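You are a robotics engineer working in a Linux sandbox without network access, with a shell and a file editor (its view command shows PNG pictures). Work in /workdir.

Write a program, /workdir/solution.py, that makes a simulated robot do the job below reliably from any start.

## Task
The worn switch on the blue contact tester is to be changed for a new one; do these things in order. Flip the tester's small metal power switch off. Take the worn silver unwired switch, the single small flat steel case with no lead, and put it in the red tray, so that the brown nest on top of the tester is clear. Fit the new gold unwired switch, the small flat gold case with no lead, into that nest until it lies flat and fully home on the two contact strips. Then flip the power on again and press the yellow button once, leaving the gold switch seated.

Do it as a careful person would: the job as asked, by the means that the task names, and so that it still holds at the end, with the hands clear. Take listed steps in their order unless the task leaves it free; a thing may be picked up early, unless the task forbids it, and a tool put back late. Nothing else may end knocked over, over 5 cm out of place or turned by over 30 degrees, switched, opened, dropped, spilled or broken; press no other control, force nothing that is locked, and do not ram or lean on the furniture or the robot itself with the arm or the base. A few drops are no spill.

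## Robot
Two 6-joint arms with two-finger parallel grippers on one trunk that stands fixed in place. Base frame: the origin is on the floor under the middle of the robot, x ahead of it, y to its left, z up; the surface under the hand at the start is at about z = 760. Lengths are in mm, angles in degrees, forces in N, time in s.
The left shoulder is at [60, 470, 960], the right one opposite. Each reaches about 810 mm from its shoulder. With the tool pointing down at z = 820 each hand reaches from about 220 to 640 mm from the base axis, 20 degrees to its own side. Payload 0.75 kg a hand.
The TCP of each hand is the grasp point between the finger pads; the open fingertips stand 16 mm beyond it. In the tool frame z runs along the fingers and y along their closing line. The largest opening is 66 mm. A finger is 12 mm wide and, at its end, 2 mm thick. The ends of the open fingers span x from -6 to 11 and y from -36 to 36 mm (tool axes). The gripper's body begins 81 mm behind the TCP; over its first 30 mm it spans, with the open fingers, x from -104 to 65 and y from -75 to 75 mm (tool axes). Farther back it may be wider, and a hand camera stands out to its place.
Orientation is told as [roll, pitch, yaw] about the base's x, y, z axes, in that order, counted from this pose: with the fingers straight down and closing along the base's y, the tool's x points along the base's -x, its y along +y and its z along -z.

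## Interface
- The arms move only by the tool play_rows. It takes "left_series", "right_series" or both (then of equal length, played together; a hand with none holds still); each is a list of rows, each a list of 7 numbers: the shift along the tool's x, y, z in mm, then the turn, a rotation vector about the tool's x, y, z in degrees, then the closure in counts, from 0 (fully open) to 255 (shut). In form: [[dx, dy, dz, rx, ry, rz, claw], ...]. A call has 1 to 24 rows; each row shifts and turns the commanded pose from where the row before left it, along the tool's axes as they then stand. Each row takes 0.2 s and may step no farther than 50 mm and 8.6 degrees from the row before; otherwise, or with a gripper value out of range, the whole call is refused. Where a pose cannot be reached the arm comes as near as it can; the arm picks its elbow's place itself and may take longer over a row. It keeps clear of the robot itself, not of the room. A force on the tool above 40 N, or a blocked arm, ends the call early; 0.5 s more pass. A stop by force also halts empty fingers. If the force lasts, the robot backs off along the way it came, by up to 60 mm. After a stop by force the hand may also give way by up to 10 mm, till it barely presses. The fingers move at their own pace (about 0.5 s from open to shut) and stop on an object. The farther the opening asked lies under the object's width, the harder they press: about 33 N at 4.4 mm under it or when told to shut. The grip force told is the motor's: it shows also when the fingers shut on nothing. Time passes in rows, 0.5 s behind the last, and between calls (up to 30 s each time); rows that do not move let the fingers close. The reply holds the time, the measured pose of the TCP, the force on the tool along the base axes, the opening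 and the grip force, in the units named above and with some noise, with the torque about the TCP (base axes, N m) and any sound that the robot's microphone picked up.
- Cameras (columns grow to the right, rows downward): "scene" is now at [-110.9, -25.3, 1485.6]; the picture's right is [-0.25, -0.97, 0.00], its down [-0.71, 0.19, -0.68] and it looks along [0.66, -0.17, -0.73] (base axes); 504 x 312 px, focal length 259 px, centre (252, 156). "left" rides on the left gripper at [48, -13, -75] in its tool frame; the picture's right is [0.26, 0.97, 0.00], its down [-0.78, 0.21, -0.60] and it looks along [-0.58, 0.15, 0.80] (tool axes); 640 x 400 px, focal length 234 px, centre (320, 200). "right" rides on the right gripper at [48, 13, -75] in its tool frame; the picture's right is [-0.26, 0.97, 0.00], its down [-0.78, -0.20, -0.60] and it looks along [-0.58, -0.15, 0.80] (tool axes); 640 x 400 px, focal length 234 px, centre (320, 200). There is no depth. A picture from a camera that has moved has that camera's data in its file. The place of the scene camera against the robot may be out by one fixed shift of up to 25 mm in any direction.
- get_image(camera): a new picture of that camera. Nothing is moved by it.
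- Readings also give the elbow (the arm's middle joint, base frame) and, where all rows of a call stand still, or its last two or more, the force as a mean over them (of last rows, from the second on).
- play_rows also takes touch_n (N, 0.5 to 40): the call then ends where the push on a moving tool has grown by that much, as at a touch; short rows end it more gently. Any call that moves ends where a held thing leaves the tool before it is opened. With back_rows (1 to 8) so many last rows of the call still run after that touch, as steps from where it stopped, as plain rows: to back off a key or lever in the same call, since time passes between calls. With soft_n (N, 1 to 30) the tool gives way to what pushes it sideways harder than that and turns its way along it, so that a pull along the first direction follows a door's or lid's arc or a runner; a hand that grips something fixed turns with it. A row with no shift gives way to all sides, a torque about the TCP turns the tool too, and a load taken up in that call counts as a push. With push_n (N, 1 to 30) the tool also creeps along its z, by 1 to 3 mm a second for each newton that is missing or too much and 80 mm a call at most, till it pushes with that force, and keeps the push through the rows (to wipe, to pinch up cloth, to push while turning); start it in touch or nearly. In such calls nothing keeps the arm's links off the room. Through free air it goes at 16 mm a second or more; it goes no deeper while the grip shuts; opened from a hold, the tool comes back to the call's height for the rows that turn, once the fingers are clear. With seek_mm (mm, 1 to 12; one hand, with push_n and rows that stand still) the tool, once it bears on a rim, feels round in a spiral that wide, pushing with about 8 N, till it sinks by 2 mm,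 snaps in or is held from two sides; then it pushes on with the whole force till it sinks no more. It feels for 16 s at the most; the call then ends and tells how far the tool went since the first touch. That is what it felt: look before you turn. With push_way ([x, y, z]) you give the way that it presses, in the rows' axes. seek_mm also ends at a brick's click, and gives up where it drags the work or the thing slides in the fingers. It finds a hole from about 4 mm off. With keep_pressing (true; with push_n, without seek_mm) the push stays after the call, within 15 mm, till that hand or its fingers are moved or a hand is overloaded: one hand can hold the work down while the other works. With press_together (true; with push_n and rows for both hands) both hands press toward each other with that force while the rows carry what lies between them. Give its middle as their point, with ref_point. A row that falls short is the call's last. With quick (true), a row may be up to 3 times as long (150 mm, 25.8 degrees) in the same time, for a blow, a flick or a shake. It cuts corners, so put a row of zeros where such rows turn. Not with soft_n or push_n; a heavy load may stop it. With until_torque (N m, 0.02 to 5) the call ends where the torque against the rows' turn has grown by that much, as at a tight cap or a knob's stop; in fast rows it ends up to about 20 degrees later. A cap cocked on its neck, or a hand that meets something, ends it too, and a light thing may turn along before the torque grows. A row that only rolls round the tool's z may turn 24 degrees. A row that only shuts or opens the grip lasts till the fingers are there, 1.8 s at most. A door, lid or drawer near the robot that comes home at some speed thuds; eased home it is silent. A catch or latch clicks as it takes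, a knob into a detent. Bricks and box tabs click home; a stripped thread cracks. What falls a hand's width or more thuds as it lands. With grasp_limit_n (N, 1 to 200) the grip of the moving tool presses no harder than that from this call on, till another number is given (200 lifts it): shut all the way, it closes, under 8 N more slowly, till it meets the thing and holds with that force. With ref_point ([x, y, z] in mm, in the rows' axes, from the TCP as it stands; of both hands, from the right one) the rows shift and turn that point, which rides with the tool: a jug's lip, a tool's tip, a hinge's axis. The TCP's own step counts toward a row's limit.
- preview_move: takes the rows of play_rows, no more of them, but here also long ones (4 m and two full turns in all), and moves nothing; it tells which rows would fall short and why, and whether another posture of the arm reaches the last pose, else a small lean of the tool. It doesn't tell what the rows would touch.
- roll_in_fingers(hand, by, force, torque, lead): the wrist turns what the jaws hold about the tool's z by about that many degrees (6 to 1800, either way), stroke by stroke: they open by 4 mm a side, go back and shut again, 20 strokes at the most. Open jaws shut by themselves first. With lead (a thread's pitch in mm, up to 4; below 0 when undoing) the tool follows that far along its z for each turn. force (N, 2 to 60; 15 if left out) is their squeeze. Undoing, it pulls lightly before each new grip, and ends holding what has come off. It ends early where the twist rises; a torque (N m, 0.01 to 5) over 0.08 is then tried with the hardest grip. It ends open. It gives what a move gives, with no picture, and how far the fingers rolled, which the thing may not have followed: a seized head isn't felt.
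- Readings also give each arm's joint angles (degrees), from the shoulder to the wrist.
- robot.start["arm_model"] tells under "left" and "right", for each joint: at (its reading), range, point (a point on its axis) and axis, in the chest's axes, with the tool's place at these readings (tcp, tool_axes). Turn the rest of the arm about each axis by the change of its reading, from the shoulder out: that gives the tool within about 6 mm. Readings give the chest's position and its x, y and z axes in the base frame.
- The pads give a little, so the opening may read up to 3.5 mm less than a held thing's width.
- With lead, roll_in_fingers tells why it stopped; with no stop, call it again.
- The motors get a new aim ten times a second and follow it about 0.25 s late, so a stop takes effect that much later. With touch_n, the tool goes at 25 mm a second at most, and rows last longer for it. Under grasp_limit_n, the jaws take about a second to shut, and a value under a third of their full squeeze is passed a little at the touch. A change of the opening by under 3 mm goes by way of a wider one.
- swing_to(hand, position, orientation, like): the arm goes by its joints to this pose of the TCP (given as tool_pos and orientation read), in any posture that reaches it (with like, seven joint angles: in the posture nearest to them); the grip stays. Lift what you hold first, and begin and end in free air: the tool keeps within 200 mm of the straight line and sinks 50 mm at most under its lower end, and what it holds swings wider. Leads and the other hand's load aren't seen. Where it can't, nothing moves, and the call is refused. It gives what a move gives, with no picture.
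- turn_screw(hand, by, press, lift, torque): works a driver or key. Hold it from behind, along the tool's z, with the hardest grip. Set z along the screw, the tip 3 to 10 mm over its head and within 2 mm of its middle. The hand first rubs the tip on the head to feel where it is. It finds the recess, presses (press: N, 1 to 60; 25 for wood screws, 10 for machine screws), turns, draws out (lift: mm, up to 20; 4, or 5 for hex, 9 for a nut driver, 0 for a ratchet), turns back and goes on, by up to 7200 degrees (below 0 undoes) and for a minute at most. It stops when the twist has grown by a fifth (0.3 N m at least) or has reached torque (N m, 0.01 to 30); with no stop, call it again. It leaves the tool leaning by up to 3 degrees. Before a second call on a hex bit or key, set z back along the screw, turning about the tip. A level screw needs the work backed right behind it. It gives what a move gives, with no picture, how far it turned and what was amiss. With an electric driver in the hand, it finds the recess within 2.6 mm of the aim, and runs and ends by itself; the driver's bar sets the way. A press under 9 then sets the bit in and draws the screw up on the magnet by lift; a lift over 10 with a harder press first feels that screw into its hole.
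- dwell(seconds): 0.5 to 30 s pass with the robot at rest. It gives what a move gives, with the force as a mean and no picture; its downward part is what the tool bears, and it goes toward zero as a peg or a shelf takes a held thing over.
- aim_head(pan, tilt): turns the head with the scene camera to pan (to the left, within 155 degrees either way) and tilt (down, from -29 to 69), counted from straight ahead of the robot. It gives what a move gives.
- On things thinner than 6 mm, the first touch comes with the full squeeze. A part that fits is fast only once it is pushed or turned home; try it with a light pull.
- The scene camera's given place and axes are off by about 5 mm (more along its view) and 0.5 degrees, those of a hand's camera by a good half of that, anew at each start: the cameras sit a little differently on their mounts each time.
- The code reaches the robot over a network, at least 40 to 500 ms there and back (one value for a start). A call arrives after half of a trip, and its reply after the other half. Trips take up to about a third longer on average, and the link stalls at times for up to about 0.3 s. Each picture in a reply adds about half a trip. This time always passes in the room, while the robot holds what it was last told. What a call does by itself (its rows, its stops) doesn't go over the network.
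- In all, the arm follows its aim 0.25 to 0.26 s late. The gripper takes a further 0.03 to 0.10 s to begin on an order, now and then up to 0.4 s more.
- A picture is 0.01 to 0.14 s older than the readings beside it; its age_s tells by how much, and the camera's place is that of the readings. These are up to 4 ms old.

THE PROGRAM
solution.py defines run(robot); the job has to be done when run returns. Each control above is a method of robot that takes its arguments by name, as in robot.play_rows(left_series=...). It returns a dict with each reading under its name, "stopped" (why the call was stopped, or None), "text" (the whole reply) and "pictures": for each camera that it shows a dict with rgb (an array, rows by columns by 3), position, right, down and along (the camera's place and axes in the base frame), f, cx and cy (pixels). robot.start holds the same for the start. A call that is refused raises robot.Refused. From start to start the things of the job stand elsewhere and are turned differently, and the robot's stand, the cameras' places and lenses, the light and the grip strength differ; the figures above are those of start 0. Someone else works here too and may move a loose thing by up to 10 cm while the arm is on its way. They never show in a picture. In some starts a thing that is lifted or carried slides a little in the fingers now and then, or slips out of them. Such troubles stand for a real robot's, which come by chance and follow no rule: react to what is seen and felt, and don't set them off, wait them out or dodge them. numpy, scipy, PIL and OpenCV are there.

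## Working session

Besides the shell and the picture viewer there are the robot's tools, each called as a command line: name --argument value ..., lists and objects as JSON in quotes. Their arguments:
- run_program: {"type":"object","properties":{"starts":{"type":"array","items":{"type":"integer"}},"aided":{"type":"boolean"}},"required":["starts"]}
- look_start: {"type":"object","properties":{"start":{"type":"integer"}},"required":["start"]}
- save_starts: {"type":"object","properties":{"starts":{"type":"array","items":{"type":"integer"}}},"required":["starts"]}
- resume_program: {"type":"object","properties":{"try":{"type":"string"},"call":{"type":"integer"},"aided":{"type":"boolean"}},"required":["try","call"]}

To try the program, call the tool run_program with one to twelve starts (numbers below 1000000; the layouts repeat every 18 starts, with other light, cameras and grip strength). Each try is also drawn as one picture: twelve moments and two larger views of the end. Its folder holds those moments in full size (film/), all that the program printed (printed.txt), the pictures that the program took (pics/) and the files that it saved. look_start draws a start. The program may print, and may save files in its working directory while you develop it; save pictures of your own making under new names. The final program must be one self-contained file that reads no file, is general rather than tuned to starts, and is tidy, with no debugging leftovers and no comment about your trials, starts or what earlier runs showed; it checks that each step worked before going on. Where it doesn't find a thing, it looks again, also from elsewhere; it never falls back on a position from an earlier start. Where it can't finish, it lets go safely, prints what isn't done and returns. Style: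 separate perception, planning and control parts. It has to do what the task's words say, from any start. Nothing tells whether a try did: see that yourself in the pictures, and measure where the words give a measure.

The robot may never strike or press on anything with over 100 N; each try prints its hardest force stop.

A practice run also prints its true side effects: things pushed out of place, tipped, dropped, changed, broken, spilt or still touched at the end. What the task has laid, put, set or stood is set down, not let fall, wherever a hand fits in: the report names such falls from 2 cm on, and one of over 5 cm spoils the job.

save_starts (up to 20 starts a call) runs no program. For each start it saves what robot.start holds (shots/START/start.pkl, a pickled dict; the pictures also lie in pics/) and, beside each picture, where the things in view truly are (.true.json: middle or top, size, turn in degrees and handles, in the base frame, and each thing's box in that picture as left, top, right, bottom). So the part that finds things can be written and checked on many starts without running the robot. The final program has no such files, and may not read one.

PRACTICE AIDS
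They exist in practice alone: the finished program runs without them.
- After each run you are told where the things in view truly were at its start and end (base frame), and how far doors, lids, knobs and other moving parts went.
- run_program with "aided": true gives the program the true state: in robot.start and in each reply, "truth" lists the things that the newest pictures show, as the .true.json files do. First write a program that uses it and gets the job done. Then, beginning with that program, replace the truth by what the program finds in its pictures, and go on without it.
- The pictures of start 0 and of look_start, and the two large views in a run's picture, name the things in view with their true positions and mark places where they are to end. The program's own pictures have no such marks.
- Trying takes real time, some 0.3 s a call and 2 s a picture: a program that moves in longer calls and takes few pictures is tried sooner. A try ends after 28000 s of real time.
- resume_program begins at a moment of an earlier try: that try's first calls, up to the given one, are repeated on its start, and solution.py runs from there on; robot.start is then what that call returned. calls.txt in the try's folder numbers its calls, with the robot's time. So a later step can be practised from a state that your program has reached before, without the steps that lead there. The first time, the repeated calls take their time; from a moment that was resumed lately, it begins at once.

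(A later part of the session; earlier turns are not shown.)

```bash
cd /workdir; wc -l src/*.py; cat src/e_job.py
```

```text
  191 src/a_geometry.py
  554 src/b_perception.py
  311 src/c_planning.py
  267 src/d_control.py
  554 src/e_job.py
 1877 total


# ======================================================================================
# The job
# ======================================================================================

OTHER = {"silver": "gold", "gold": "silver"}
SWINGS = (0, 0, 30, -45, 45)


class Trouble(Exception):
    """A step cannot be finished."""


class Mishap(Exception):
    """A case was missed or lost, and has to be looked for again."""


def expect(condition, otherwise):
    if not condition:
        raise Mishap(otherwise)


class Job:
    """The steps of the job; each one looks at its own outcome before it returns."""

    def __init__(self, robot):
        self.robot = robot
        self.arms = [Arm(robot, side) for side in ("left", "right")]
        self.workplace, self.overview = None, None
        self.leads = {}  # for each case, the places where it may lie, likeliest first
        self.seatings = 0

    @property
    def tester(self):
        return self.workplace.tester

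    # ---- looking ----

    def look_from_head(self):
        for arm in self.arms:
            arm.park()
        picture = self.robot.get_image(camera="scene")["pictures"]["scene"]
        return View(picture, camera_pose(picture))

    def survey(self):
        """Find the tray and the tester from above, then the tester exactly with a hand's camera."""
        for pan, tilt in ((0, 47), (20, 42), (-20, 52), (0, 35)):
            self.robot.aim_head(pan=pan, tilt=tilt)
            view = self.look_from_head()
            tray = find_tray(view, Pose([400, 0, BENCH_Z]), 400)
            if tray is None:
                continue
            view.hide([tray.place(TRAY_BLOCK * 1.15)])
            for rough in search_tester(view):
                tester = self.confirm_tester(rough)
                if tester is not None:
                    view.pose = view.pose.shifted(tester.p - rough.p)
                    self.map_bench(view, tester, tray.shifted(tester.p - rough.p))
                    return
        raise Trouble("the tester and the red tray were not both found")

    def map_bench(self, view, tester, tray):
        """Note the clutter in a view from above, and the spots that may be the gold case."""
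        view.hide([tester.place(HOUSING)])
        self.workplace, self.overview = Workplace(tester, tray, find_clutter(view)), view
        spots = [spot for spot in find_spots(view, BENCH_Z + 4, WARM, 30, 20)
                 if not self.workplace.in_clutter(spot, 25) and self.within_reach(spot)]
        self.leads = {"silver": [tester.p], "gold": spots[:4] or [tester.p]}

    def confirm_tester(self, rough):
        """The tester's level pose, by which all else is measured from here on, or None."""
        for swing in (0, -35):
            _, arm, pose = plan_vantage(self.arms, rough.place(TESTER_MIDDLE), 130, swing)
            if arm is None:
                break
            self.clear_way(arm)
            arm.travel(pose)
            seen = track_tester(arm.look(), rough, 45)
            if seen is not None:
                tester = Pose.level(np.r_[seen.p[:2], rough.p[2]], seen.yaw)
                arm.correct(tester @ seen.inverse())
                return tester
        return None

    def clear_way(self, arm):
        for other in self.arms:
            if other is not arm:
                other.park()

    def use(self, arm):
        """Make way for an arm and, the first time, measure it against the tester."""
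        self.clear_way(arm)
        if len(arm.calibration.sightings) < 2:
            self.view_tester(arm, height=120, swings=(30, -30, 0))
            self.view_tester(arm)

    def sight(self, arm):
        """A view for which the tester has set the arm's pose right; None if it is not made out."""
        view = arm.look()
        doubt = arm.calibration.doubt(arm.joints)
        seen = track_tester(view, self.tester, doubt) or track_tester(view, self.tester, 30)
        if seen is None:
            return None
        error = self.tester @ seen.inverse()
        arm.correct(error)
        view.pose = error @ view.pose
        return view

    def approach(self, arm, pose):
        """Go to a pose near the tester and measure the arm there, or else from farther back."""
        for back in (0, 45, 90):
            arm.travel(pose.shifted(-back * pose.R @ arm.mount.R[:, 2]))
            if self.sight(arm):
                break
        if back:
            arm.travel(pose)

    def view_tester(self, arm, height=75, swings=(0, 30, -30), target=TESTER_MIDDLE):
        """A good view of the tester's top between the wide open fingers."""
        for attempt, swing in enumerate(swings):
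            vantage = plan_vantage([arm], self.tester.place(target), height + 20 * attempt, swing)
            if vantage.cost == np.inf:
                continue
            arm.travel(vantage.pose)
            arm.grip(FULL_OPENING)
            view = self.sight(arm)
            if view is not None:
                return view
        raise Trouble(f"the {arm.side} camera does not make out the tester")

    def display(self, arm):
        for swings in ((0, 30, -30), (30, -30), (-30, 0)):
            view = self.view_tester(arm, swings=swings, target=DISPLAY_MIDDLE - [15, 0, 0])
            ink = read_display(view, self.tester)
            if ink is not None:
                return ink
        raise Trouble("the display cannot be read")

    def cases_near(self, view, point, span):
        """Sightings of cases round a point, each on whatever it would lie on there.  On the bench
        any colour will do, as a case mirrors what stands beside it."""
        place, sightings = self.workplace, []
        if not place.over_tester(point, -span):
            floor = BENCH_Z if place.over_tester(point) else place.support(point)
            found = find_cases(view, np.r_[point[:2], floor], span)
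            sightings = [case for case in found if place.open_floor(case.pose.p, -4)]
        if place.over_tester(point, span):
            for level in self.tester.p[2] + np.array([0, PANEL_Z]):
                found = find_cases(view, np.r_[point[:2], level], span)
                sightings += [case for case in found
                              if case.metal and abs(place.support(case.pose.p) - level) < 4]
        return sightings

    def resting_pose(self, view, case):
        """A sighted case's pose once it is moved along the line of sight onto what bears it."""
        place = self.workplace
        level = self.tester.p[2] + POCKET_Z if place.over_pocket(case.p) else place.support(case.p)
        return case.shifted((level - case.p[2]) * view.sight_line(case.p))

    def standing_pose(self, view, oddment):
        """The pose of the foot of a case on its edge; in the tray, whose red its faces mirror,
        only its top stands out."""
        floor = self.workplace.support(oddment.p)
        level = floor + (21 if self.workplace.over_tray(oddment.p) else 10)
        middle = oddment.p + (level - oddment.p[2]) * view.sight_line(oddment.p)
        return Pose(np.r_[middle[:2], floor], oddment.R)

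    def look_down(self, point, swing):
        """Take the handiest arm's camera over a point; returns the arm and its view, or None."""
        vantage = plan_vantage([arm for arm in self.arms if not arm.parked], point, 70, swing)
        if vantage.cost > 45:
            vantage = plan_vantage(self.arms, point, 70, swing)
        if vantage.cost == np.inf:
            return None
        arm = vantage.arm
        self.use(arm)
        arm.travel(vantage.pose)
        arm.grip(FULL_OPENING)
        view = self.sight(arm) if self.workplace.over_tester(point, 30) else None
        return arm, view or arm.look()

    def candidates(self, view, point, metal):
        """What a view shows round a point that may be the silver or the gold case."""
        place = self.workplace
        if place.over_tray(point, 60):
            self.sight_tray(view)
        sightings = []
        for case in self.cases_near(view, point, 130):
            pose = self.resting_pose(view, case.pose)
            if case.metal and (case.alone or place.over_tester(pose.p) or place.over_tray(pose.p)):
                sightings.append(case._replace(pose=pose))
        others = [case.pose.p for case in sightings] + [self.leads[OTHER[metal]][0]]
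        view.hide([self.tester.place(HOUSING), self.tester.place(HEATER)])
        for oddment in find_oddments(view, np.r_[point[:2], BENCH_Z + 10], 130):
            pose = self.standing_pose(view, oddment)
            if place.open_floor(pose.p) and length((others - pose.p)[:, :2]).min() > 20:
                sightings.append(Sighting(pose, 1.75, ON_EDGE, True))
        return [sighting for sighting in sightings if may_be(sighting, metal, self.leads[metal])]

    def novelties(self, other_case):
        """The clearest spots between the parked hands where something new lies on the bench."""
        return [spot for spot in find_novelties(self.overview, self.look_from_head())
                if abs(spot[1]) < 450 and length((spot - other_case)[:2]) > 60
                and self.workplace.open_floor(spot) and self.within_reach(spot)][:3]

    def within_reach(self, point):
        return plan_touch(self.arms, point, (-45, 0, 45)).cost < np.inf

    def locate(self, metal, tried):
        """Look for a case, settling for a fainter sighting the longer it takes, and doubting the
        places already tried; returns the sighting and the arm that looked last."""
        place, leads = self.workplace, self.leads[metal]
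        found, likeliest = [], leads[:1]

        def places_to_look():
            points = search_pattern(leads)
            yield from points[:3]
            novelties = self.novelties(self.leads[OTHER[metal]][0])
            leads.extend(novelties)
            likeliest.extend(novelties)
            yield from novelties + points[3:]

        def promise(sighting):
            return (sighting.quality - length(likeliest - sighting.pose.p).min() / 400
                    - 0.25 * sum(length(sighting.pose.p - point) < 10 for point in tried))

        for number, point in enumerate(places_to_look()):
            if number > 0 and place.in_clutter(point, 60):
                continue
            looked = self.look_down(np.r_[point[:2], place.support(point)], SWINGS[number % 5])
            if looked is None:
                continue
            arm, view = looked
            found += self.candidates(view, point, metal)
            best = max(found, key=promise, default=None)
            if best and promise(best) > 1.8 - 0.08 * number:
                leads.insert(1, best.pose.p)
                return best, arm
        raise Trouble(f"the {metal} switch was not found")

    def sight_tray(self, view):
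        """Note where the tray stands, if this view shows it."""
        tray = find_tray(view, self.workplace.tray, 160)
        self.workplace.tray = tray or self.workplace.tray
        return tray is not None

    def locate_tray(self, arm):
        """Look for the tray beneath the case in the hand, first from where the hand is."""
        for number, point in enumerate([None, *search_pattern([self.workplace.tray.p])[:7]]):
            if point is not None:
                vantage = plan_vantage([arm], point, 160, (30, 0, -30)[number % 3], holding=True)
                if vantage.cost == np.inf:
                    continue
                self.carry(arm, vantage.pose)
            view = arm.look()
            view.hide([(arm.pose @ arm.load).place(CASE_BLOCK * 1.2)])
            if self.sight_tray(view):
                return True
        return False

    def silver_is_in_tray(self, arm, case):
        """Whether one and the same view shows the tray and this case within its walls."""
        return (self.workplace.over_tray(case.p, 60) and self.sight_tray(arm.look())
                and self.workplace.over_tray(case.p))

    def gold_is_seated(self, arm):
        """Whether the gold case is seen, from three sides, to lie flat on the pocket's floor; the
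        more often it has been felt to go home, the less the views have to prove."""
        views = [self.view_tester(arm, 45, (swing, swing / 2, 0), np.zeros(3))
                 for swing in (0, -50, 50)]
        return seating_margin(views, self.tester) > -0.02 * np.clip(self.seatings - 1, 0, 4)

    # ---- the tester's controls ----

    def switch_power(self, on):
        """Flip the lever, each time a little farther, until the display is lit or blank."""
        headings = self.tester.yaw + np.array([-90, -75, -60, 60, 75, 90])
        cost, arm, pose = plan_touch(self.arms, self.tester.place(LEVER_PIVOT + 12 * UP), headings)
        if cost == np.inf:
            raise Trouble("the power switch is out of reach")
        self.use(arm)
        for height, beyond in ((17, 2), (16, 4), (14, 6), (12, 6)):
            self.flip_lever(arm, pose.R, 1 if on else -1, height, beyond)
            if shows_text(self.display(arm)) == on:
                return
        raise Trouble("the display does not follow the power switch")

    def flip_lever(self, arm, axes, way, height, beyond):
        """Draw the lever over with the pad of the finger behind it, at a height above its pivot
        and to so far beyond its middle."""
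        opening = 36.0
        behind = -np.sign(way * self.tester.R[:, 0] @ axes[:, 1])
        pad = TIP + [0, behind * opening / 2, -6]

        def pad_at(along, rise=0):
            point = self.tester.place(LEVER_PIVOT + [way * along, 0, height + rise])
            return Pose(point - axes @ pad, axes)

        self.approach(arm, pad_at(-20, 25))
        arm.grip(opening)
        arm.settle(pad_at(-20, 1), across=2.0, upright=3.0)
        self.sight(arm)
        arm.move(pad_at(-15))
        arm.settle(pad_at(-13), across=2.0)
        arm.move(pad_at(-5))
        arm.move(pad_at(beyond))
        arm.move(pad_at(-8, 5), pad_at(-8, 30))

    def press_button(self):
        """Press the button; press again only if it has neither clicked nor changed the display."""
        top = self.tester.place(BUTTON_TOP)
        cost, arm, pose = plan_touch(self.arms, top, range(-45, 46, 15))
        if cost == np.inf:
            raise Trouble("the yellow button is out of reach")
        self.use(arm)
        before = self.display(arm)
        clicks = arm.clicks
        for press in (8, 12, 16):
            self.approach(arm, pose.shifted(22 * UP))
            arm.grip(0)
            arm.settle(pose.shifted(7 * UP), across=2.0)
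            arm.move(pose.shifted(-4 * UP), press=press)
            arm.move(pose.shifted(30 * UP))
            if not same_text(before, self.display(arm)):
                return
            if arm.clicks > clicks:
                break
        raise Trouble("the display does not answer the yellow button")

    # ---- the cases ----

    def aim_at_case(self, arm, grasp, case, span):
        """Look at a case from close by; returns it and the grasp moved along with it.  Where it
        may be hard to make out, as it mirrors the lamp or the tray, the earlier sighting holds."""
        on_tester = self.workplace.over_tester(case.p)
        view = self.sight(arm) if on_tester else arm.look()
        expect(view, "the tester was not made out")
        sightings = self.cases_near(view, case.p, span)
        mirrors = metal_of(view, case) == "glare" or self.workplace.over_tray(case.p)
        if mirrors and (on_tester or not sightings):
            return case, grasp
        expect(sightings, "the case was not seen there")
        best = max(sightings, key=lambda seen: seen.quality - length(seen.pose.p - case.p) / 40)
        seen = self.resting_pose(view, best.pose)
        turned = wrap(seen.yaw - case.yaw, 90)
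        expect(abs(turned) < 25, "the case was seen turned")
        foot = np.r_[seen.p[:2], self.workplace.support(seen.p)]
        return seen, stance(foot, heading_of(grasp) + turned, grasp.tilt)

    def feel_support(self, arm, grasp, case):
        """Set the open fingertips down beside a case to learn the hand's true height; returns
        how far the case then lies from where it was seen."""
        arm.settle(grasp.shifted(11 * UP), across=2.5, upright=4.0)
        sight = (arm.hand @ arm.mount).p - case.p
        rebound = arm.touch_down(grasp, 10)
        expect(rebound is not None, "the fingertips did not come down beside the case")
        rise = grasp.p[2] - arm.pose.p[2] + rebound
        expect(rise > -6, "the fingertips met something beside the case")
        arm.correct_height(rise)
        return rise * (UP - sight / sight[2])

    def pick(self, arm, grasp, sighting):
        """Take hold of a case by its upper part, so that the fingertips stay out of the pocket."""
        case, flat = sighting.pose, sighting.metal != ON_EDGE
        arm.grip(GRASP_OPENING)
        expect(arm.travel(grasp.shifted(30 * UP)), "the hand was stopped on its way to the case")
        if flat:
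            case, grasp = self.aim_at_case(arm, grasp, case, 24)
            expect(arm.settle(grasp.shifted(13 * UP), 2.5, 4.0), "the hand was stopped")
            case, grasp = self.aim_at_case(arm, grasp, case, 15)
        if not self.workplace.over_nest(case.p):
            drift = self.feel_support(arm, grasp, case)
            case, grasp = case.shifted(drift), grasp.shifted(drift)
        height = max(1.8, case.p[2] + 3.0 - self.workplace.support(case.p))
        self.close_on(arm, grasp.shifted(height * UP), case, CASE_SIZE[1 if flat else 2])

    def close_on(self, arm, grasp, case, narrowest):
        """Shut the fingers on a case, anew if the hand has crept up, and note how it is held."""
        for _ in range(3):
            arm.grip(GRASP_OPENING)
            arm.settle(grasp, across=2.0, upright=1.1)
            arm.grip(0)
            if arm.pose.p[2] < grasp.p[2] + 2:
                break
        arm.origin = arm.pose
        square = abs(wrap(heading_of(grasp) - case.yaw, 90)) < 8
        widest = CASE_SIZE[0] + 2 if square else length(CASE_SIZE)
        expect(narrowest - 3.5 < arm.opening < widest, "the fingers did not close on the case")
        lengthwise = arm.opening + 1.3 > CASE_SIZE[:2].mean()
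        arm.load = arm.pose.inverse() @ Pose.level(case.p, heading_of(arm.pose) + 90 * lengthwise)
        arm.load.p[1] = 0.0

    def topple(self, case):
        """Tip a case that stands on its edge onto its face; False if there is no room for that."""
        cost, arm, start = plan_toppling(self.arms, self.workplace, case)
        if cost == np.inf:
            return False
        self.use(arm)
        arm.grip(0)
        if arm.travel(start.shifted(20 * UP)) and arm.settle(start, across=3.0, upright=3.0):
            arm.move(start.shifted((case.p - start.place(TIP)) * [2, 2, 0]))
        self.let_go(arm)
        return True

    def carry(self, arm, goal):
        for _ in range(3):
            whole = arm.travel(goal)
            expect(arm.holding, "the case slipped from the fingers")
            if whole:
                break

    def lower(self, arm, pose):
        """Bring the held case down until something bears it, near a pose of the tool."""
        self.carry(arm, pose.shifted(18 * UP))
        arm.settle(pose.shifted(14 * UP), across=4.0, upright=5.0)
        arm.touch_down(pose.shifted(4 * UP), 30)

    def let_go(self, arm):
        """Open the fingers a little from a hold, without wedging them, and draw them back."""
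        if arm.holding:
            wanted = min(max(arm.opening + 10, 30), FULL_OPENING)
            arm.grip(wanted)
            if arm.opening < wanted - 2:
                arm.grip(arm.opening - 0.3)
        clear = arm.pose.shifted(14 * UP)
        arm.move(clear, raised(clear))

    def lay_in_tray(self, arm):
        """Set the held case on the tray's floor; False if the tray is not found within reach."""
        place = self.workplace
        for _ in range(5):
            pose = plan_delivery(arm, place, place.tray_site())
            if pose is None:
                break
            expected = place.tray
            self.carry(arm, raised(pose))
            if not self.locate_tray(arm):
                break
            moved = place.tray.p - expected.p
            if length(moved) < 12 and abs(wrap(place.tray.yaw - expected.yaw, 180)) < 12:
                self.lower(arm, pose.shifted(moved))
                return True
        return False

    def aim_at_pocket(self, arm, axes):
        """The tool's pose that centres the held case in the pocket, and the room it has now."""
        view = self.sight(arm)
        expect(arm.holding, "the case slipped from the fingers")
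        expect(view, "the tester was not made out")
        arm.load = fit_held_case(view, arm.pose, arm.load)
        goal = Pose(self.tester.place(POCKET_Z * UP) - axes @ arm.load.p, axes)
        return goal, room_in_pocket(self.tester.inverse() @ arm.pose @ arm.load)

    def seat(self, arm):
        """Press the held case into the pocket, steering by where it and the nest are seen."""
        pose = plan_delivery(arm, self.workplace, self.workplace.nest_site())
        if pose is None:
            return False
        self.carry(arm, pose.shifted(28 * UP))
        goal, _ = self.aim_at_pocket(arm, pose.R)
        arm.settle(goal.shifted(10 * UP))
        goal, _ = self.aim_at_pocket(arm, pose.R)
        for _ in range(5):
            arm.settle(goal.shifted(7 * UP), across=0.9)
            rebound = arm.touch_down(goal, 10)
            goal, room = self.aim_at_pocket(arm, pose.R)
            if rebound is not None and rebound < 1.5 and room > 1.2:
                self.seatings += 1
                break
        return True

    def lay_aside(self, arm, site):
        """Set the held case down at a site on the bench, or else where it was taken from."""
        pose = plan_delivery(arm, self.workplace, site)
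        self.lower(arm, arm.origin if pose is None else pose)

    def bring(self, metal, goal_site, deliver, arrived):
        """Take a case to its goal, from hand to hand by way of the bench if need be, and go on
        until it is seen there.  One that merely fell there is set down anew, if a hand fits in."""
        place, leads = self.workplace, self.leads[metal]
        tried, shunned, set_down = [], [], True
        for attempt in range(14):
            sighting, arm = self.locate(metal, tried)
            case = sighting.pose
            tried.append(case.p)
            there = arrived(arm, case)
            if there and set_down:
                return
            handover = place.handover_site(self.leads[OTHER[metal]][0])
            (cost, arm, grasp), stopover = plan_transfer(
                self.arms, place, sighting, goal_site(), handover, shunned)
            if there and (attempt > 7 or len(tried) > (4 if cost < np.inf else 2)):
                print(f"{metal} switch: it fell into place and could not be set down anew")
                return
            if sighting.metal == ON_EDGE and self.topple(case):
                continue
            if cost == np.inf:
                if sighting.quality > 1.9 and len(tried) > 1 and not there:
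                    raise Trouble(f"the {metal} switch lies where the fingers do not fit in")
                continue
            self.use(arm)
            shunned.append(grasp.R)
            try:
                self.pick(arm, grasp, sighting)
                tried, shunned = [], []
                if stopover or not deliver(arm):
                    self.lay_aside(arm, stopover or handover)
            except Mishap as mishap:
                print(f"{metal} switch: {mishap}; looking again")
                self.unburden(arm)
            if not tried:
                leads[:], set_down = [arm.pose.place(TIP)], arm.holding
            self.let_go(arm)
        raise Trouble(f"the {metal} switch could not be put in its place")

    def unburden(self, arm):
        """If the hand holds a case aloft, put it back where it came from."""
        if arm.holding and arm.origin and length(arm.pose.p - arm.origin.p) > 5:
            with suppress(Mishap):
                self.lower(arm, arm.origin)

    def discard_silver(self):
        self.bring("silver", self.workplace.tray_site, self.lay_in_tray, self.silver_is_in_tray)

    def fit_gold(self):
        self.bring("gold", self.workplace.nest_site, self.seat,
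                   lambda arm, case: self.workplace.over_nest(case.p) and self.gold_is_seated(arm))

    def withdraw(self):
        for arm in self.arms:
            if arm.holding:
                self.unburden(arm)
                self.let_go(arm)
            arm.park()
            arm.grip(FULL_OPENING)


def run(robot):
    job = Job(robot)
    steps = [("find the tester", job.survey),
             ("switch the power off", lambda: job.switch_power(False)),
             ("put the silver switch in the red tray", job.discard_silver),
             ("seat the gold switch in the nest", job.fit_gold),
             ("switch the power on", lambda: job.switch_power(True)),
             ("press the yellow button", job.press_button)]
    try:
        while steps:
            steps[0][1]()
            print("done:", steps.pop(0)[0])
    except Exception as trouble:  # a step's own Trouble, a refused call, or anything unforeseen
        print(f"stopped because {trouble}; not done:", ", ".join(name for name, _ in steps))
    finally:
        job.withdraw()
```

```bash
cd /workdir; cat src/c_planning.py
```

```text
# ======================================================================================
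# Planning
# ======================================================================================

TRAVEL_Z = BENCH_Z + 115.0
GRASP_OPENING = 48.0
LEANS = (0, 8, 16, 24, 32)
SKEWS = (0, -15, 15, -30, 30, 45)
DETOUR, AWKWARD, MOST_CROWDING, LAST_RESORT = 30.0, 60.0, 100.0, 400.0  # on the costs' scale
TRAY_GIVE = 10.0  # as a last resort, a hand in the light tray may come this much nearer its walls

# Where a case may be set down: spots for the middle of its underside, each with a cost, the
# yaws that it may have there, and by how much it may tilt as it touches down.
Site = namedtuple("Site", "spots yaws tilts")
Option = namedtuple("Option", "cost arm pose")


class Chain:
    """The kinematics of one arm, in the frame of its motors' readings."""

    USED = [0, 1, 3, 4, 5, 6]

    def __init__(self, start, side):
        model = start["arm_model"][side]
        chest = Pose(start["chest position"], np.array(start["chest axes"], float).T)
        axes = np.array(model["axis"], float)[self.USED] @ chest.R.T
        self.axes = axes / length(axes)[:, None]
        self.points = chest.place(model["point"])[self.USED]
        self.home = np.array(model["at"], float)[self.USED]
        tool_axes = Rotation.from_matrix(np.array(model["tool_axes"], float).T).as_matrix()
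        self.tool = chest @ Pose(model["tcp"], tool_axes)
        self.shoulder, elbow, wrist = self.points[[1, 2, 4]]
        self.wrist = self.tool.local(wrist)
        self.arm_length = length(elbow - self.shoulder) + length(wrist - elbow)

    def forward(self, joints):
        """The tool's pose and its Jacobian (mm and degrees per degree)."""
        carried, axes, points = Pose([0, 0, 0]), [], []
        for axis, point, R in zip(self.axes, self.points,
                                  turn(self.axes * (joints - self.home)[:, None])):
            axes.append(carried.R @ axis)
            points.append(carried.place(point))
            carried = carried @ Pose(point - R @ point, R)
        tool = carried @ self.tool
        return tool, np.hstack([np.radians(np.cross(axes, tool.p - points)), axes]).T

    def spare_reach(self, pose):
        return self.arm_length - length(pose.place(self.wrist) - self.shoulder)

    def within_reach(self, pose):
        """The pose, drawn in towards the shoulder if it would stretch the arm too far."""
        outwards = pose.place(self.wrist) - self.shoulder
        return pose.shifted(outwards / length(outwards) * min(0, self.spare_reach(pose) - 6))

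    def inverse(self, pose, guess):
        """The joints near guess that give this pose."""
        joints = np.array(guess, float)
        for _ in range(40):
            tool, jacobian = self.forward(joints)
            error = tool.displacement_to(pose)
            if abs(error).max() < 0.02:
                break
            step = np.linalg.solve(jacobian.T @ jacobian + 1e-4 * np.eye(6), jacobian.T @ error)
            joints += step / max(1.0, abs(step).max() / 20)
        return wrap(joints)

    def posture(self, pose):
        """The joints for a pose with the elbow up and the forearm hardly rolled."""
        guess = self.home.copy()
        guess[0] += self.axes[0, 2] * wrap(self.outwards(pose) - self.outwards(self.tool))
        guess[5] += bearing(self.forward(guess)[0].R[:, 1]) - bearing(pose.R[:, 1])
        return self.inverse(self.within_reach(pose), guess)

    def outwards(self, pose):
        return bearing(pose.place(self.wrist) - self.shoulder)


class Workplace:
    """What stands on the bench, as far as it bears on where cases lie and hands fit."""

    def __init__(self, tester, tray, clutter):
        self.tester, self.tray = tester, tray
        self.clutter = cKDTree(clutter[:, :2])

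    def over_tester(self, points, margin=0.0):
        return between(self.tester.local(points), HOUSING_X, HOUSING_Y, margin)

    def over_nest(self, points, margin=0.0):
        return (abs(self.tester.local(points)[..., :2]) < NEST_HALF + margin).all(-1)

    def over_tray(self, points, margin=0.0):
        return (abs(self.tray.local(points)[..., :2]) < TRAY_HALF + margin).all(-1)

    def over_pocket(self, point):
        """Whether a case that has its middle here lies about in the pocket."""
        return abs(self.tester.local(point)[:2]).max() < 4.5

    def in_clutter(self, points, margin):
        return np.less(self.clutter.query(points[..., :2])[0], margin)

    def support(self, point):
        """Height of what a case would lie on at this point, leaving the pocket aside."""
        if self.over_tester(point):
            return self.tester.p[2] + (0 if self.over_nest(point) else PANEL_Z)
        return BENCH_Z + (TRAY_FLOOR if self.over_tray(point) else 0)

    def relief(self, points, margin, give=0.0):
        """Height of the tallest obstacle within margin of each point, with the tray's walls
        reckoned to give way outwards by so much."""
        local, rim = self.tester.local(points), self.tester.p[2]
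        tray_walls = (self.over_tray(points, give + margin)
                      & ~self.over_tray(points, give - 7 - margin))
        lever_top = rim + LEVER_PIVOT[2] + LEVER_LENGTH
        obstacles = [
            (length((local - LEVER_PIVOT)[..., :2]) < 9 + margin, lever_top),
            (between(local, HEATER_X, HEATER_Y, margin), rim + HEATER_Z),
            (length((local - BUTTON_TOP)[..., :2]) < 12 + margin, rim),
            (self.over_nest(points, margin), rim),
            (self.over_tester(points, margin), rim + PANEL_Z),
            (tray_walls, BENCH_Z + TRAY_HEIGHT)]
        return np.select(*zip(*obstacles), BENCH_Z)

    def open_floor(self, point, margin=0.0):
        """Whether a point lies over the bench or the tray's floor, this far from all walls."""
        local = self.tester.local(point)
        return (self.relief(point, margin) <= BENCH_Z and local[0] > BENCH_FRONT_X + margin
                and not between(local, SLOT_X, SLOT_Y, 0))

    def crowding(self, points, give=0.0):
        """A cost for how far these points of a hand reach into or near other things."""
        depths = [np.clip(self.relief(points, margin, give) - points[:, 2], 0, 10).max()
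                  for margin in (4, 9, 16)]
        wires = self.in_clutter(points, 10) & (points[:, 2] < BENCH_Z + 75)
        return np.dot(depths, [20, 4, 1]) + 150 * wires.mean()

    def nest_site(self):
        yaws = self.tester.yaw + np.array([90, 270])
        return Site([(self.tester.place(POCKET_Z * UP), 0)], yaws, [0])

    def tray_site(self):
        offsets = lattice((1, 1, 0), 1.0) * [30, 16, 0]
        spots = list(zip(self.tray.place(offsets + TRAY_FLOOR * UP), length(offsets) / 4))
        return Site(spots, np.arange(0, 360, 30), [0, -12, 12])

    def handover_site(self, other_case):
        """A few free spots of the bench between the two arms, well apart from one another."""
        points = lattice((45, 105, 0), 15.0) + [345, 15, BENCH_Z]
        room = np.min([self.clutter.query(points[:, :2])[0], length(points - other_case),
                       self.tester.local(points)[:, 0] - BENCH_FRONT_X], axis=0)
        costs = np.maximum(0, 80 - room) + abs(points[:, 1]) / 10 + abs(points[:, 0] - 335) / 5
        for margin in (20, 40, 60, 80):
            costs += 25 * (self.over_tray(points, margin) | self.over_tester(points, margin))
        best = distinct_best(np.where(costs < costs.min() + 40, -costs, np.nan), points, 5, 30.0)
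        return Site(list(zip(points[best], costs[best])), [90, 270], [0])


def hand_points(opening):
    """Points of the fingers and the gripper's body, in the tool's frame."""
    edges = [TIP + share * (FINGER_HULLS[0][2:] - TIP) for share in (0.15, 0.3, 0.5, 0.75, 1)]
    finger = np.vstack([FINGER_HULLS[0][:2] + [0, 2, 0], *edges, FINGER_HULLS[1]])
    return np.vstack([*both_fingers(finger, opening), GRIPPER_BODY])


SHUT_HAND, RELEASING_HAND = hand_points(0.0), hand_points(32.0)
GRASPING_HAND = np.vstack([hand_points(GRASP_OPENING), RELEASING_HAND, SIGHT_LINE])


def stance(point, heading, lean):
    """The tool's pose with the fingertips' lowest edge on the level of point and centred there.

    The camera is behind the fingers as seen along heading, the closing line is level and across
    it, and the fingertips lean ahead by lean.
    """
    axes = turn(UP * heading) @ turn([0, -lean, 0]) @ FINGERS_DOWN
    return Pose(point + UP * TIP_HALF_WIDTH * abs(axes[2, 0]) - axes @ TIP, axes)


def heading_of(pose):
    return wrap(bearing(pose.R[:, 1]) - 90)


def raised(pose):
    """The pose drawn back along the fingers until they are clear of everything on the bench."""
    shortfall = max(0.0, TRAVEL_Z - pose.place(TIP)[2])
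    return pose.shifted(pose.R[:, 2] * shortfall / pose.R[2, 2])


def trunk_gap(pose):
    """How much nearer to the robot's trunk a hand at this pose could come."""
    return pose.place([0, 0, -120])[0] - np.interp(abs(heading_of(pose)), (0, 40), (212, 234))


def strain(arm, pose):
    """A cost for a posture: a stretched arm is unsteady, and a leaning or turned hand sees less."""
    reading = arm.as_reading(pose)
    spare, gap = arm.chain.spare_reach(reading), trunk_gap(reading)
    roll = abs(wrap(heading_of(pose) - arm.chain.outwards(reading)))
    if spare < 12 or gap < 0 or roll > 150:
        return np.inf
    return (max(0, 65 - spare, spare - 270) ** 2 / 40 + max(0, 20 - gap) + pose.tilt ** 2 / 50
            + heading_of(pose) ** 2 / 800 + roll / 15)


def cheapest(options):
    return min(options, key=lambda option: option.cost, default=Option(np.inf, None, None))


def plan_setting_down(arm, workplace, site, twist, lean):
    """How to set down a case that was gripped with this lean and twist (heading less its yaw)."""
    options = []
    for (spot, cost), yaw, tilt in product(site.spots, site.yaws, site.tilts):
        if 0 <= lean + tilt <= LEANS[-1] + 1:
            pose = stance(spot, yaw + twist, lean + tilt)
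            options.append(Option(cost + abs(tilt) / 2 + strain(arm, pose), arm, pose))
    best = cheapest([])
    for cost, _, pose in sorted(options, key=lambda option: option.cost):
        if cost < best.cost:
            crowding = workplace.crowding(pose.place(RELEASING_HAND))
            best = cheapest([best, Option(cost + crowding, arm, pose)])
    return best


def plan_delivery(arm, workplace, site):
    """The tool's pose that sets the case in this arm's hand down at a site, or None."""
    hand = arm.load.inverse()
    pose = plan_setting_down(arm, workplace, site, heading_of(hand), min(hand.tilt, LEANS[-1])).pose
    if pose is None:
        return None
    return pose.shifted(pose.R @ (TIP - arm.load.p) - UP * TIP_HALF_WIDTH * abs(pose.R[2, 0]))


def plan_grasp(arms, workplace, case, site, shunned=(), skews=(0,)):
    """The arm and grasp that best take a case to a site.

    Shunned grasps have failed before; skews are the angles at which the pads may meet the case.
    """
    options = []
    for skew, lean, arm, twist in product(skews, LEANS, arms, (0, 90, 180, 270)):
        pose = stance(np.r_[case.p[:2], workplace.support(case.p)], case.yaw + twist + skew, lean)
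        failures = sum(length(turn_between(pose.R, axes)) < 30 for axes in shunned)
        cost = strain(arm, pose) + 40 * failures + 8 * abs(skew)
        if cost < cheapest(options).cost:
            crowding = workplace.crowding(pose.place(GRASPING_HAND))
            if crowding >= MOST_CROWDING and workplace.over_tray(case.p):
                crowding = workplace.crowding(pose.place(GRASPING_HAND), TRAY_GIVE)
                cost += LAST_RESORT
            cost += crowding if crowding < MOST_CROWDING else np.inf
        if cost < cheapest(options).cost:
            cost += plan_setting_down(arm, workplace, site, twist, lean).cost
            options.append(Option(cost, arm, pose))
    return cheapest(options)


def plan_transfer(arms, workplace, sighting, goal, handover, shunned):
    """A grasp, and the spot of the handover site (or None) where the case is to stop over because
    going direct is too awkward or it has to be tipped onto its face there."""
    case, on_edge = sighting.pose, sighting.metal == ON_EDGE
    direct = cheapest([]) if on_edge else plan_grasp(arms, workplace, case, goal, shunned)
    detours = []
    for spot, cost in handover.spots if direct.cost > AWKWARD else []:
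        onward = DETOUR + plan_grasp(arms, workplace, Pose.level(spot, 90), goal).cost
        if onward < direct.cost and length((spot - case.p)[:2]) > 20:
            stopover = handover._replace(spots=[(spot, 0)])
            grasp = plan_grasp(arms, workplace, case, stopover, shunned, SKEWS)
            if grasp.cost + onward < direct.cost:
                detours.append((cost + grasp.cost + onward, grasp, stopover))
    return min(detours, key=lambda detour: detour[0])[1:] if detours else (direct, None)


def plan_toppling(arms, workplace, case):
    """Where the shut fingertips best begin a stroke across a case that stands on its edge; the
    stroke ends as far beyond the case."""
    options = []
    for arm, way, heading, lean in product(arms, (-22, 22), range(-90, 91, 15), LEANS):
        stroke = [stance(case.place([0, y, 9]), heading, lean) for y in np.linspace(-way, way, 4)]
        cost = max(strain(arm, pose) for pose in stroke[::3])
        if cost < cheapest(options).cost:
            crowding = max(workplace.crowding(pose.place(SHUT_HAND)) for pose in stroke)
            if crowding < MOST_CROWDING:
                options.append(Option(cost + crowding, arm, stroke[0]))
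    return cheapest(options)


def search_pattern(leads):
    """Points to look at for a lost thing: the leads, round the first, then all over the bench."""
    leads = np.array(leads)
    likely = leads[distinct_best(-np.arange(len(leads)), leads, 4, 30.0)]
    around = leads[0] + np.array([[55, 0, 0], [-70, 0, 0], [20, 90, 0], [20, -90, 0], [110, 0, 0]])
    everywhere = lattice((70, 280, 0), 70.0)[::2] + [340, 30, BENCH_Z]
    return [*likely, *around, *sorted(everywhere, key=lambda point: length(point - leads[0]))]


def plan_vantage(arms, target, height, swing=0.0, holding=False):
    """A pose this high over target from which the camera sees it between the open fingers, or
    beneath what they hold; swing turns the view for a look from elsewhere."""
    options = []
    for arm, lean, heading in product(arms, range(0, 51, 10), range(-60, 61, 15)):
        pose = stance(target, heading, lean)
        sight = pose.R @ (TIP + [30 if holding else 6, 0, 0] - arm.camera)
        pose = pose.shifted(sight * max(height, TRAVEL_Z - target[2]) / sight[2])
        pose = pose.shifted([max(0, 15 - trunk_gap(arm.as_reading(pose))), 0, 0])
        options.append(Option(strain(arm, pose) + abs(heading - swing) / 2.5, arm, pose))
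    return cheapest(options)


def plan_touch(arms, point, headings):
    """The easiest way to bring the fingertips to a point, with one of these headings."""
    poses = [stance(point, heading, lean) for heading in headings for lean in range(0, 41, 5)]
    return cheapest(Option(strain(arm, pose), arm, pose) for arm in arms for pose in poses)
```

```bash
cd /workdir; cat src/d_control.py; cat src/a_geometry.py
```

```text
# ======================================================================================
# Control
# ======================================================================================

class Calibration:
    """How an arm's true pose departs from its readings, learnt from sightings of the tester.

    The unknowns are the zeros of the six joints, the camera's seat on the hand and the place of
    the shoulder.  An error is a shift and a turn of the hand, in base axes.
    """

    SPREAD = np.array([2.5, 0.5, 0.5, 2, 2, 2, 2, 2, 2, 0.3, 0.3, 0.3, 18, 18, 2])
    NOISE = np.array([1, 1, 1, 0.25, 0.25, 0.25])

    def __init__(self, chain):
        self.chain, self.sightings = chain, []
        self.unknowns, self.covariance = np.zeros(15), np.diag(self.SPREAD ** 2)
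        self.remainder = np.zeros(6)

    def sensitivity(self, joints):
        tool, jacobian = self.chain.forward(joints)
        return np.hstack([jacobian, np.kron(np.eye(2), tool.R), np.eye(6, 3)])

    def error(self, joints):
        return self.sensitivity(joints) @ self.unknowns + self.remainder

    def doubt(self, joints):
        """How far (mm) the hand may truly be from where it is reckoned to be."""
        gain = self.sensitivity(joints)[:3]
        return min(45.0, 3 + 2.5 * np.trace(gain @ self.covariance @ gain.T) ** 0.5)

    def learn(self, joints, error):
        """Fit the unknowns anew to all sightings, giving little weight to stray ones."""
        self.sightings.append((self.sensitivity(joints) / self.NOISE[:, None], error / self.NOISE))
        gains, errors = map(np.array, zip(*self.sightings))
        weights = np.ones(len(errors))
        for _ in range(5):
            self.covariance = np.linalg.inv(np.einsum("n,nij,nik", weights, gains, gains)
                                            + np.diag(self.SPREAD ** -2))
            self.unknowns = self.covariance @ np.einsum("n,nij,ni", weights, gains, errors)
            weights = 1 / (1 + ((gains @ self.unknowns - errors) ** 2).mean(1) / 2)
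        self.remainder += error - self.error(joints)


class Arm:
    """One arm: its true pose as far as the pictures have told it, and moves in that frame."""

    def __init__(self, robot, side):
        self.robot, self.side = robot, side
        self.chain = Chain(robot.start, side)
        self.calibration = Calibration(self.chain)
        self.clicks = 0
        self.take_in(robot.start)
        self.aim, self.closure = self.joints, 0
        self.load, self.origin = None, None
        self.fingertips = np.zeros(3)
        self.mount = self.reading.inverse() @ camera_pose(robot.start["pictures"][side])
        self.portraits = [robot.start["pictures"][side]["rgb"]]
        self.rest = stance(np.array([270, self.chain.shoulder[1] * 0.75, BENCH_Z + 280]), 0, 0)

    # ---- what is known of the arm ----

    def take_in(self, reply):
        angles = Rotation.from_euler("xyz", reply[f"{self.side}_orientation"], degrees=True)
        self.reading = Pose(reply[f"{self.side}_tool_pos"], angles.as_matrix() @ FINGERS_DOWN)
        self.joints = self.chain.inverse(
            self.reading, np.array(reply[f"{self.side}_joint angles"])[Chain.USED])
        self.error = self.calibration.error(self.joints)
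        self.opening, self.force = reply[f"{self.side}_width"], reply[f"{self.side}_force"]
        self.clicks += "click" in str(reply.get("heard"))

    @property
    def hand(self):
        """The frame that carries the camera; the fingers stand a little off it."""
        return self.reading.displaced(self.error)

    @property
    def pose(self):
        return self.hand @ Pose(self.fingertips)

    @property
    def camera(self):
        return self.mount.p - self.fingertips

    @property
    def holding(self):
        return self.closure == 255 and self.opening > 3.0

    @property
    def parked(self):
        return length(self.pose.p - self.rest.p) < 40

    def as_reading(self, pose):
        """The reading that stands for a true pose, going by the error in the present posture."""
        return (pose @ Pose(-self.fingertips)).displaced(-self.error)

    def reading_at(self, pose):
        """The reading that stands for a true pose, going by the error in the posture there."""
        error = self.calibration.error(self.chain.posture(self.as_reading(pose)))
        return (pose @ Pose(-self.fingertips)).displaced(-error)

    def correct(self, correction):
        """Learn from a correction that carries the hand from its reckoned pose to its true one."""
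        self.error = self.reading.displacement_to(correction @ self.hand)
        self.calibration.learn(self.joints, self.error)

    def correct_height(self, rise):
        self.calibration.remainder[2] += rise
        self.error = self.calibration.error(self.joints)

    def look(self):
        """A view from the hand's camera; the first few also tell how it sits to the fingers."""
        calibrating = self.closure == 0 and len(self.portraits) < 5
        if calibrating:
            self.take_in(self.robot.dwell(seconds=1.0))
        picture = self.robot.get_image(camera=self.side)["pictures"][self.side]
        if calibrating:
            self.calibrate(picture)
        self.reading = camera_pose(picture) @ self.mount.inverse()
        view = View(picture, self.hand @ self.mount)
        view.hide([self.pose.place(finger) for hull in FINGER_HULLS
                   for finger in both_fingers(hull, self.opening)])
        return view

    def calibrate(self, picture):
        """In the mean of several pictures the room blurs while the open fingers stay sharp."""
        self.portraits.append(picture["rgb"])
        blend = View({**picture, "rgb": np.mean(self.portraits, axis=0)}, self.mount)
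        fingers, share = fit_fingers(blend, Pose([0, 0, 0]), FULL_OPENING)
        if share > 0.7:
            self.fingertips = fingers.place(TIP) - TIP

    # ---- moves ----

    def leverage(self, joints):
        """How far the tool sinks (mm) for a degree of the shoulder."""
        return -self.chain.forward(joints)[1][2, 1]

    def sinking(self, depth):
        """The turn of the shoulder alone that lowers the tool by depth."""
        return np.array([0, depth / self.leverage(self.joints), 0, 0, 0, 0])

    def within_backlash(self, slack, joints):
        """Friction holds each joint up to so far behind its command; most of all the shoulder,
        and the more so the farther it reaches."""
        most = np.array([0.14, 0.6 + self.leverage(joints) / 17.5, 0.5, 0.13, 0.24, 0.18])
        return np.clip(slack, -most, most)

    def play(self, rows):
        """Play rows; False if they were cut short."""
        for first in range(0, len(rows), 24):
            series = [[*map(float, row), self.closure] for row in rows[first:first + 24]]
            reply = self.robot.play_rows(**{f"{self.side}_series": series})
            self.take_in(reply)
            if reply["stopped"] or any("out of reach" in key for key in reply):
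                self.aim = self.joints
                return False
        return True

    def command(self, aims, pressing=False):
        """Lead the motors' aim through these joint postures; False if it was cut short."""
        poses = [self.chain.forward(aim)[0] for aim in (self.aim, *aims)]
        self.aim = aims[-1]
        whole = self.play([row for step in zip(poses, poses[1:]) for row in rows_between(*step)])
        if not pressing:
            self.aim = self.joints + self.within_backlash(self.aim - self.joints, self.joints)
        return whole

    def trace(self, goals):
        """Joint postures along straight lines through the goals, slowing into each."""
        path, here, joints = [], self.reading, self.joints
        for goal in goals:
            end = self.chain.posture(goal)
            count = max(length(goal.p - here.p) / 28, abs(end - joints).max() / 6)
            shares = np.linspace(0, 1, int(count) + 2)[1:]
            if count > 0.5:
                shares = np.r_[shares[:-1], 1 - np.array([0.4, 0.1, 0]) / len(shares)]
            for share in shares:
                guess = joints + share * (end - joints)
                pose = Pose(here.p + share * (goal.p - here.p), self.chain.forward(guess)[0].R)
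                path.append(self.chain.inverse(self.chain.within_reach(pose), guess))
            here, joints = goal, end
        return path

    def move(self, *goals, press=0.0):
        """Go through the goals in one sweep, taking up the joints' backlash on the way.

        With press the shoulder is then told to sink so many mm more, which the soft arm turns
        into about as many newtons on what it meets.
        """
        joints, slack, aims = self.joints, self.aim - self.joints, []
        for posture in self.trace([self.reading_at(goal) for goal in goals]):
            slack = self.within_backlash(slack, posture) + 12 * (posture - joints)
            joints, slack = posture, self.within_backlash(slack, posture)
            aims.append(joints + slack)
        if press:
            aims.append(aims[-1] + self.sinking(press))
        return self.command(aims, pressing=press > 0)

    def nudge(self, goal):
        """Make a small correction without the shoulder, whose friction lets it move only in
        jumps of several mm; the tool's lean gives a little instead."""
        target, weights = self.as_reading(goal), np.array([1, 1, 1, 0.4, 0.4, 0.4])
        error = self.reading.displacement_to(target)
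        jacobian = self.chain.forward(self.joints)[1] * [1, 0, 1, 1, 1, 1]
        step = np.linalg.lstsq(weights[:, None] * jacobian, weights * error, rcond=None)[0]
        return self.command([self.joints + step + self.within_backlash(12 * step, self.joints)])

    def settle(self, goal, across=1.5, upright=2.5):
        """Move to a goal and correct until the tool is within these distances of it; False if
        the arm was stopped."""
        for _ in range(6):
            miss = self.pose.p - goal.p
            far = length(miss) > 8 or length(turn_between(self.pose.R, goal.R)) > 3
            if not far and length(miss[:2]) <= across and abs(miss[2]) <= upright:
                break
            if not (self.move if far else self.nudge)(goal):
                return False
        return True

    def travel(self, goal):
        """Go to a goal over everything on the bench; False if the arm was stopped on the way."""
        here = self.pose
        if length((goal.p - here.p)[:2]) < 15 and length(turn_between(here.R, goal.R)) < 12:
            return self.move(goal)
        return self.move(*[raised(end) for end in (here, goal) if raised(end).p[2] > end.p[2] + 5],
                         goal)

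    def touch_down(self, goal, doubt):
        """Sink to a goal, and up to doubt (mm) beyond, until something bears the tool, then ease
        off; returns by how much the tool has risen again, or None if nothing bore it."""
        press = 6.0 * min(1.0, self.leverage(self.joints) / 6) ** 2  # a folded arm is stiffer
        borne = False
        for depth in np.arange(0, doubt + 1, 5.0):
            lower = goal.shifted(-depth * UP)
            if not self.move(lower, press=press):
                break
            height, borne = self.pose.p[2], self.force[2] > 24
            if not borne and height > lower.p[2] - 2.5:
                self.command([self.aim + self.sinking(press)], pressing=True)
                borne = self.pose.p[2] > height - 1.5
            if borne:
                break
        lowest = self.pose.p[2]
        self.command([self.joints])
        return max(0.0, self.pose.p[2] - lowest) if borne else None

    def grip(self, opening):
        closure = round(255 * (1 - opening / FULL_OPENING))
        if closure != self.closure:
            self.closure = closure
            self.play([np.zeros(6)])

    def park(self):
        for _ in range(3):
            if not self.parked:
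                self.travel(self.rest)


def rows_between(start, end):
    """The fewest rows (without closure) that take a command from one pose to another."""
    twist = Rotation.from_matrix(start.R.T @ end.R).as_rotvec(degrees=True)
    count = 1 + int(max(length(end.p - start.p) / 49, length(twist) / 8.5))
    return [np.r_[(end.p - start.p) @ start.R @ turn(twist * step / count), twist] / count
            for step in range(count)]
"""Change the worn silver switch on the blue contact tester for the new gold one.

The arms' readings are millimetres and degrees off, so the tester itself is the ruler: its
outlines are fitted to the hand cameras' pictures, which tells where a hand truly is, and the
switch cases and the tray are found in that frame.  Lengths are in mm, angles in degrees.

Parts: geometry and shapes, perception, planning, control, the job.
"""
from collections import namedtuple
from contextlib import suppress
from itertools import product

import cv2
import numpy as np
from scipy.ndimage import gaussian_filter1d, maximum_filter
from scipy.spatial import cKDTree
from scipy.spatial.transform import Rotation

# ======================================================================================
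# Geometry and shapes
# ======================================================================================

UP = np.array([0.0, 0.0, 1.0])
FINGERS_DOWN = np.diag([-1.0, 1.0, -1.0])


def turn(rotation_vector):
    return Rotation.from_rotvec(rotation_vector, degrees=True).as_matrix()


def turn_between(start, end):
    """Rotation vector, in base axes, that takes one orientation to another."""
    return Rotation.from_matrix(end @ start.T).as_rotvec(degrees=True)


def wrap(angle, period=360.0):
    return (angle + period / 2) % period - period / 2


def compass(angle):
    return np.array([np.cos(np.radians(angle)), np.sin(np.radians(angle)), 0.0])


def bearing(vector):
    return np.degrees(np.arctan2(vector[1], vector[0]))


def length(vector):
    return np.linalg.norm(vector, axis=-1)


def between(points, xs, ys, margin):
    """Whether points lie over a rectangle that is widened by margin."""
    x, y = points[..., 0], points[..., 1]
    return (x > xs[0] - margin) & (x < xs[1] + margin) & (y > ys[0] - margin) & (y < ys[1] + margin)


def lattice(half_spans, step):
    """Offsets on a regular grid that reaches half_spans either way along x, y and z."""
    axes = [np.arange(-(span // step), span // step + 1) * step for span in half_spans]
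    return np.stack(np.meshgrid(*axes, indexing="ij"), -1).reshape(-1, 3)


def square_grid(half_span, step):
    """A level lattice, kept in rows along x and columns along y."""
    offsets = lattice((half_span, half_span, 0), step)
    return offsets.reshape(round(len(offsets) ** 0.5), -1, 3)


class Pose:
    """A rigid frame: origin p and axes R (as columns)."""

    def __init__(self, p, R=None):
        self.p = np.array(p, float)
        self.R = np.eye(3) if R is None else R

    @classmethod
    def level(cls, p, yaw):
        return cls(p, turn(UP * yaw))

    @property
    def yaw(self):
        return bearing(self.R[:, 0])

    @property
    def tilt(self):
        return np.degrees(np.arccos(min(1.0, abs(self.R[2, 2]))))

    def __matmul__(self, other):
        return Pose(self.place(other.p), self.R @ other.R)

    def inverse(self):
        return Pose(-self.R.T @ self.p, self.R.T)

    def place(self, points):
        return np.asarray(points, float) @ self.R.T + self.p

    def local(self, points):
        return (np.asarray(points, float) - self.p) @ self.R

    def shifted(self, offset):
        return Pose(self.p + offset, self.R)

    def displaced(self, step):
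        """The pose after a shift (first three numbers) and a turn about its origin (last three)."""
        return Pose(self.p + step[:3], turn(step[3:]) @ self.R)

    def displacement_to(self, other):
        return np.r_[other.p - self.p, turn_between(self.R, other.R)]


def block(xs, ys, zs):
    return np.array([[x, y, z] for z in zs for x in xs for y in ys], float)


def drum(x, y, radius, zs):
    return np.array([[x, y, z] + radius * compass(a) for z in zs for a in range(0, 360, 20)])


# A part is a convex solid.  Its tint weighs log(R, G, B) so that the part outscores its
# surroundings; PLAIN stands for a contrast of any kind.
Part = namedtuple("Part", "corners tint")
PLAIN, WARM, RED = (0, 0, 0), (1, 0, -1), (1, -1, 0)
DARK, BRIGHT = (-0.15, -0.15, -0.15), (0.15, 0.15, 0.15)

BENCH_Z = 760.0

# The tester's frame: origin in the middle of the nest's pocket, level with the nest's rim;
# x towards the display, y to the left, z up.
RIM_HEIGHT = 72.0
PANEL_Z, POCKET_Z = -9.2, -2.0
NEST_HALF = np.array([22.4, 27.3])
POCKET_HALF = np.array([12.5, 15.0])
HOUSING_X, HOUSING_Y = (-47.0, 107.0), (-159.0, 55.0)
BUTTON_TOP = np.array([-3.0, -72.0, -0.6])
TESTER_MIDDLE = np.array([20.0, -50.0, 0.0])
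DISPLAY_MIDDLE = np.array([63.0, -12.0, PANEL_Z + 0.6])
LEVER_PIVOT, LEVER_LENGTH = np.array([-3.0, -125.0, -6.0]), 22.0
HOUSING = block(HOUSING_X, HOUSING_Y, (-RIM_HEIGHT, 0))
TESTER_PARTS = (
    Part(block((-43.7, 103.8), (-155.5, 51.8), [PANEL_Z]), WARM),
    Part(block((48.4, 77.7), (-62.8, 38.7), [PANEL_Z + 0.6]), DARK),
    Part(block((-22.4, 22.4), (-27.35, 27.35), (PANEL_Z, -0.35)), RED),
    Part(drum(*BUTTON_TOP[:2], 11.8, (PANEL_Z + 0.5, BUTTON_TOP[2])), WARM),
)
# In an overexposed picture the panel merges with its blue rim, and the whole top stands out.
WASHED_OUT_TESTER_PARTS = (
    Part(block((-49.4, 107.2), (-160.4, 55.0), [PANEL_Z - 1]), BRIGHT), *TESTER_PARTS[1:])

# The tester is bolted to the bench, beside a heater; these are in its frame too.
HEATER_X, HEATER_Y, HEATER_Z = (-47.0, 140.0), (-480.0, -208.0), 10.0
HEATER = block(HEATER_X, HEATER_Y, (-RIM_HEIGHT, HEATER_Z))
SLOT_X, SLOT_Y = (-35.0, 107.0), (-208.0, -159.0)  # between the two, where their flanges lie
BENCH_FRONT_X = -298.0

# A switch case's frame: origin in the middle of its underside, x along its length.
CASE_SIZE = np.array([24.0, 19.0, 8.0])
CASE_BLOCK = block((-12, 12), (-9.5, 9.5), (0, 8))
CASE_PARTS = (
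    Part(block((-11.7, 11.7), (-9.2, 9.2), [8.0]), PLAIN),
    Part(block((-12.0, 12.0), (-9.5, 9.5), (0.5, 7.5)), PLAIN),
)

# A case with one edge on a wall of the pocket: its pose in the tester's frame, but for its yaw,
# and how far from there it may lie along x and y.
LEANING_RESTS = [rest for way in (-1, 1) for rest in (
    (Pose([5.5 * way, 0, -1.35], turn([0, -10 * way, 0])), (3, 8)),
    (Pose([0, 5.5 * way, -1.0], turn([5 * way, 0, 0])), (8, 3)))]

# The tray's frame: origin in the middle of its underside, x along its length.
TRAY_HALF, TRAY_HEIGHT, TRAY_FLOOR = np.array([75.0, 60.0]), 40.0, 3.0
TRAY_BLOCK = block((-75, 75), (-60, 60), (0, TRAY_HEIGHT))

# One finger in the tool's frame, with y counted outwards from its pad.
FINGER_END = np.array([[8, 0.26, 16], [-2, 0, 15.2], [12.75, 12.7, -9.5], [-10.7, 2.35, -9.5]])
FINGER_HULLS = (
    np.array([[8, 0, 16], [-2, 0, 15.2], [14, 16, -16], [-27, 7, -58], [21, 0, -58],
              [21, 30, -58], [-27, 30, -40]], float),
    np.array([[13, 10, -22], [16, 22, -27], [24, 30, -38], [27, 30, -50], [24, 31, -60],
              [11, 38, -66], [-27, 30, -58], [25, 0, -50]], float),
)
FULL_OPENING = 66.0
TIP, TIP_HALF_WIDTH = np.array([3.0, 0.0, 16.0]), 5.0
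GRIPPER_BODY = np.vstack([lattice((85, 75, 0), 17.0) + [-19, 0, -81],
                          lattice((20, 40, 0), 20.0) + [50, 0, -65]])
SIGHT_LINE = np.linspace([18, 0, -2], [34, 0, -48], 6)  # from between the pads to the camera


def both_fingers(points, opening):
    """The given points of one finger, placed on each of the two."""
    return [(points + [0, opening / 2, 0]) * [1, side, 1] for side in (-1, 1)]
```

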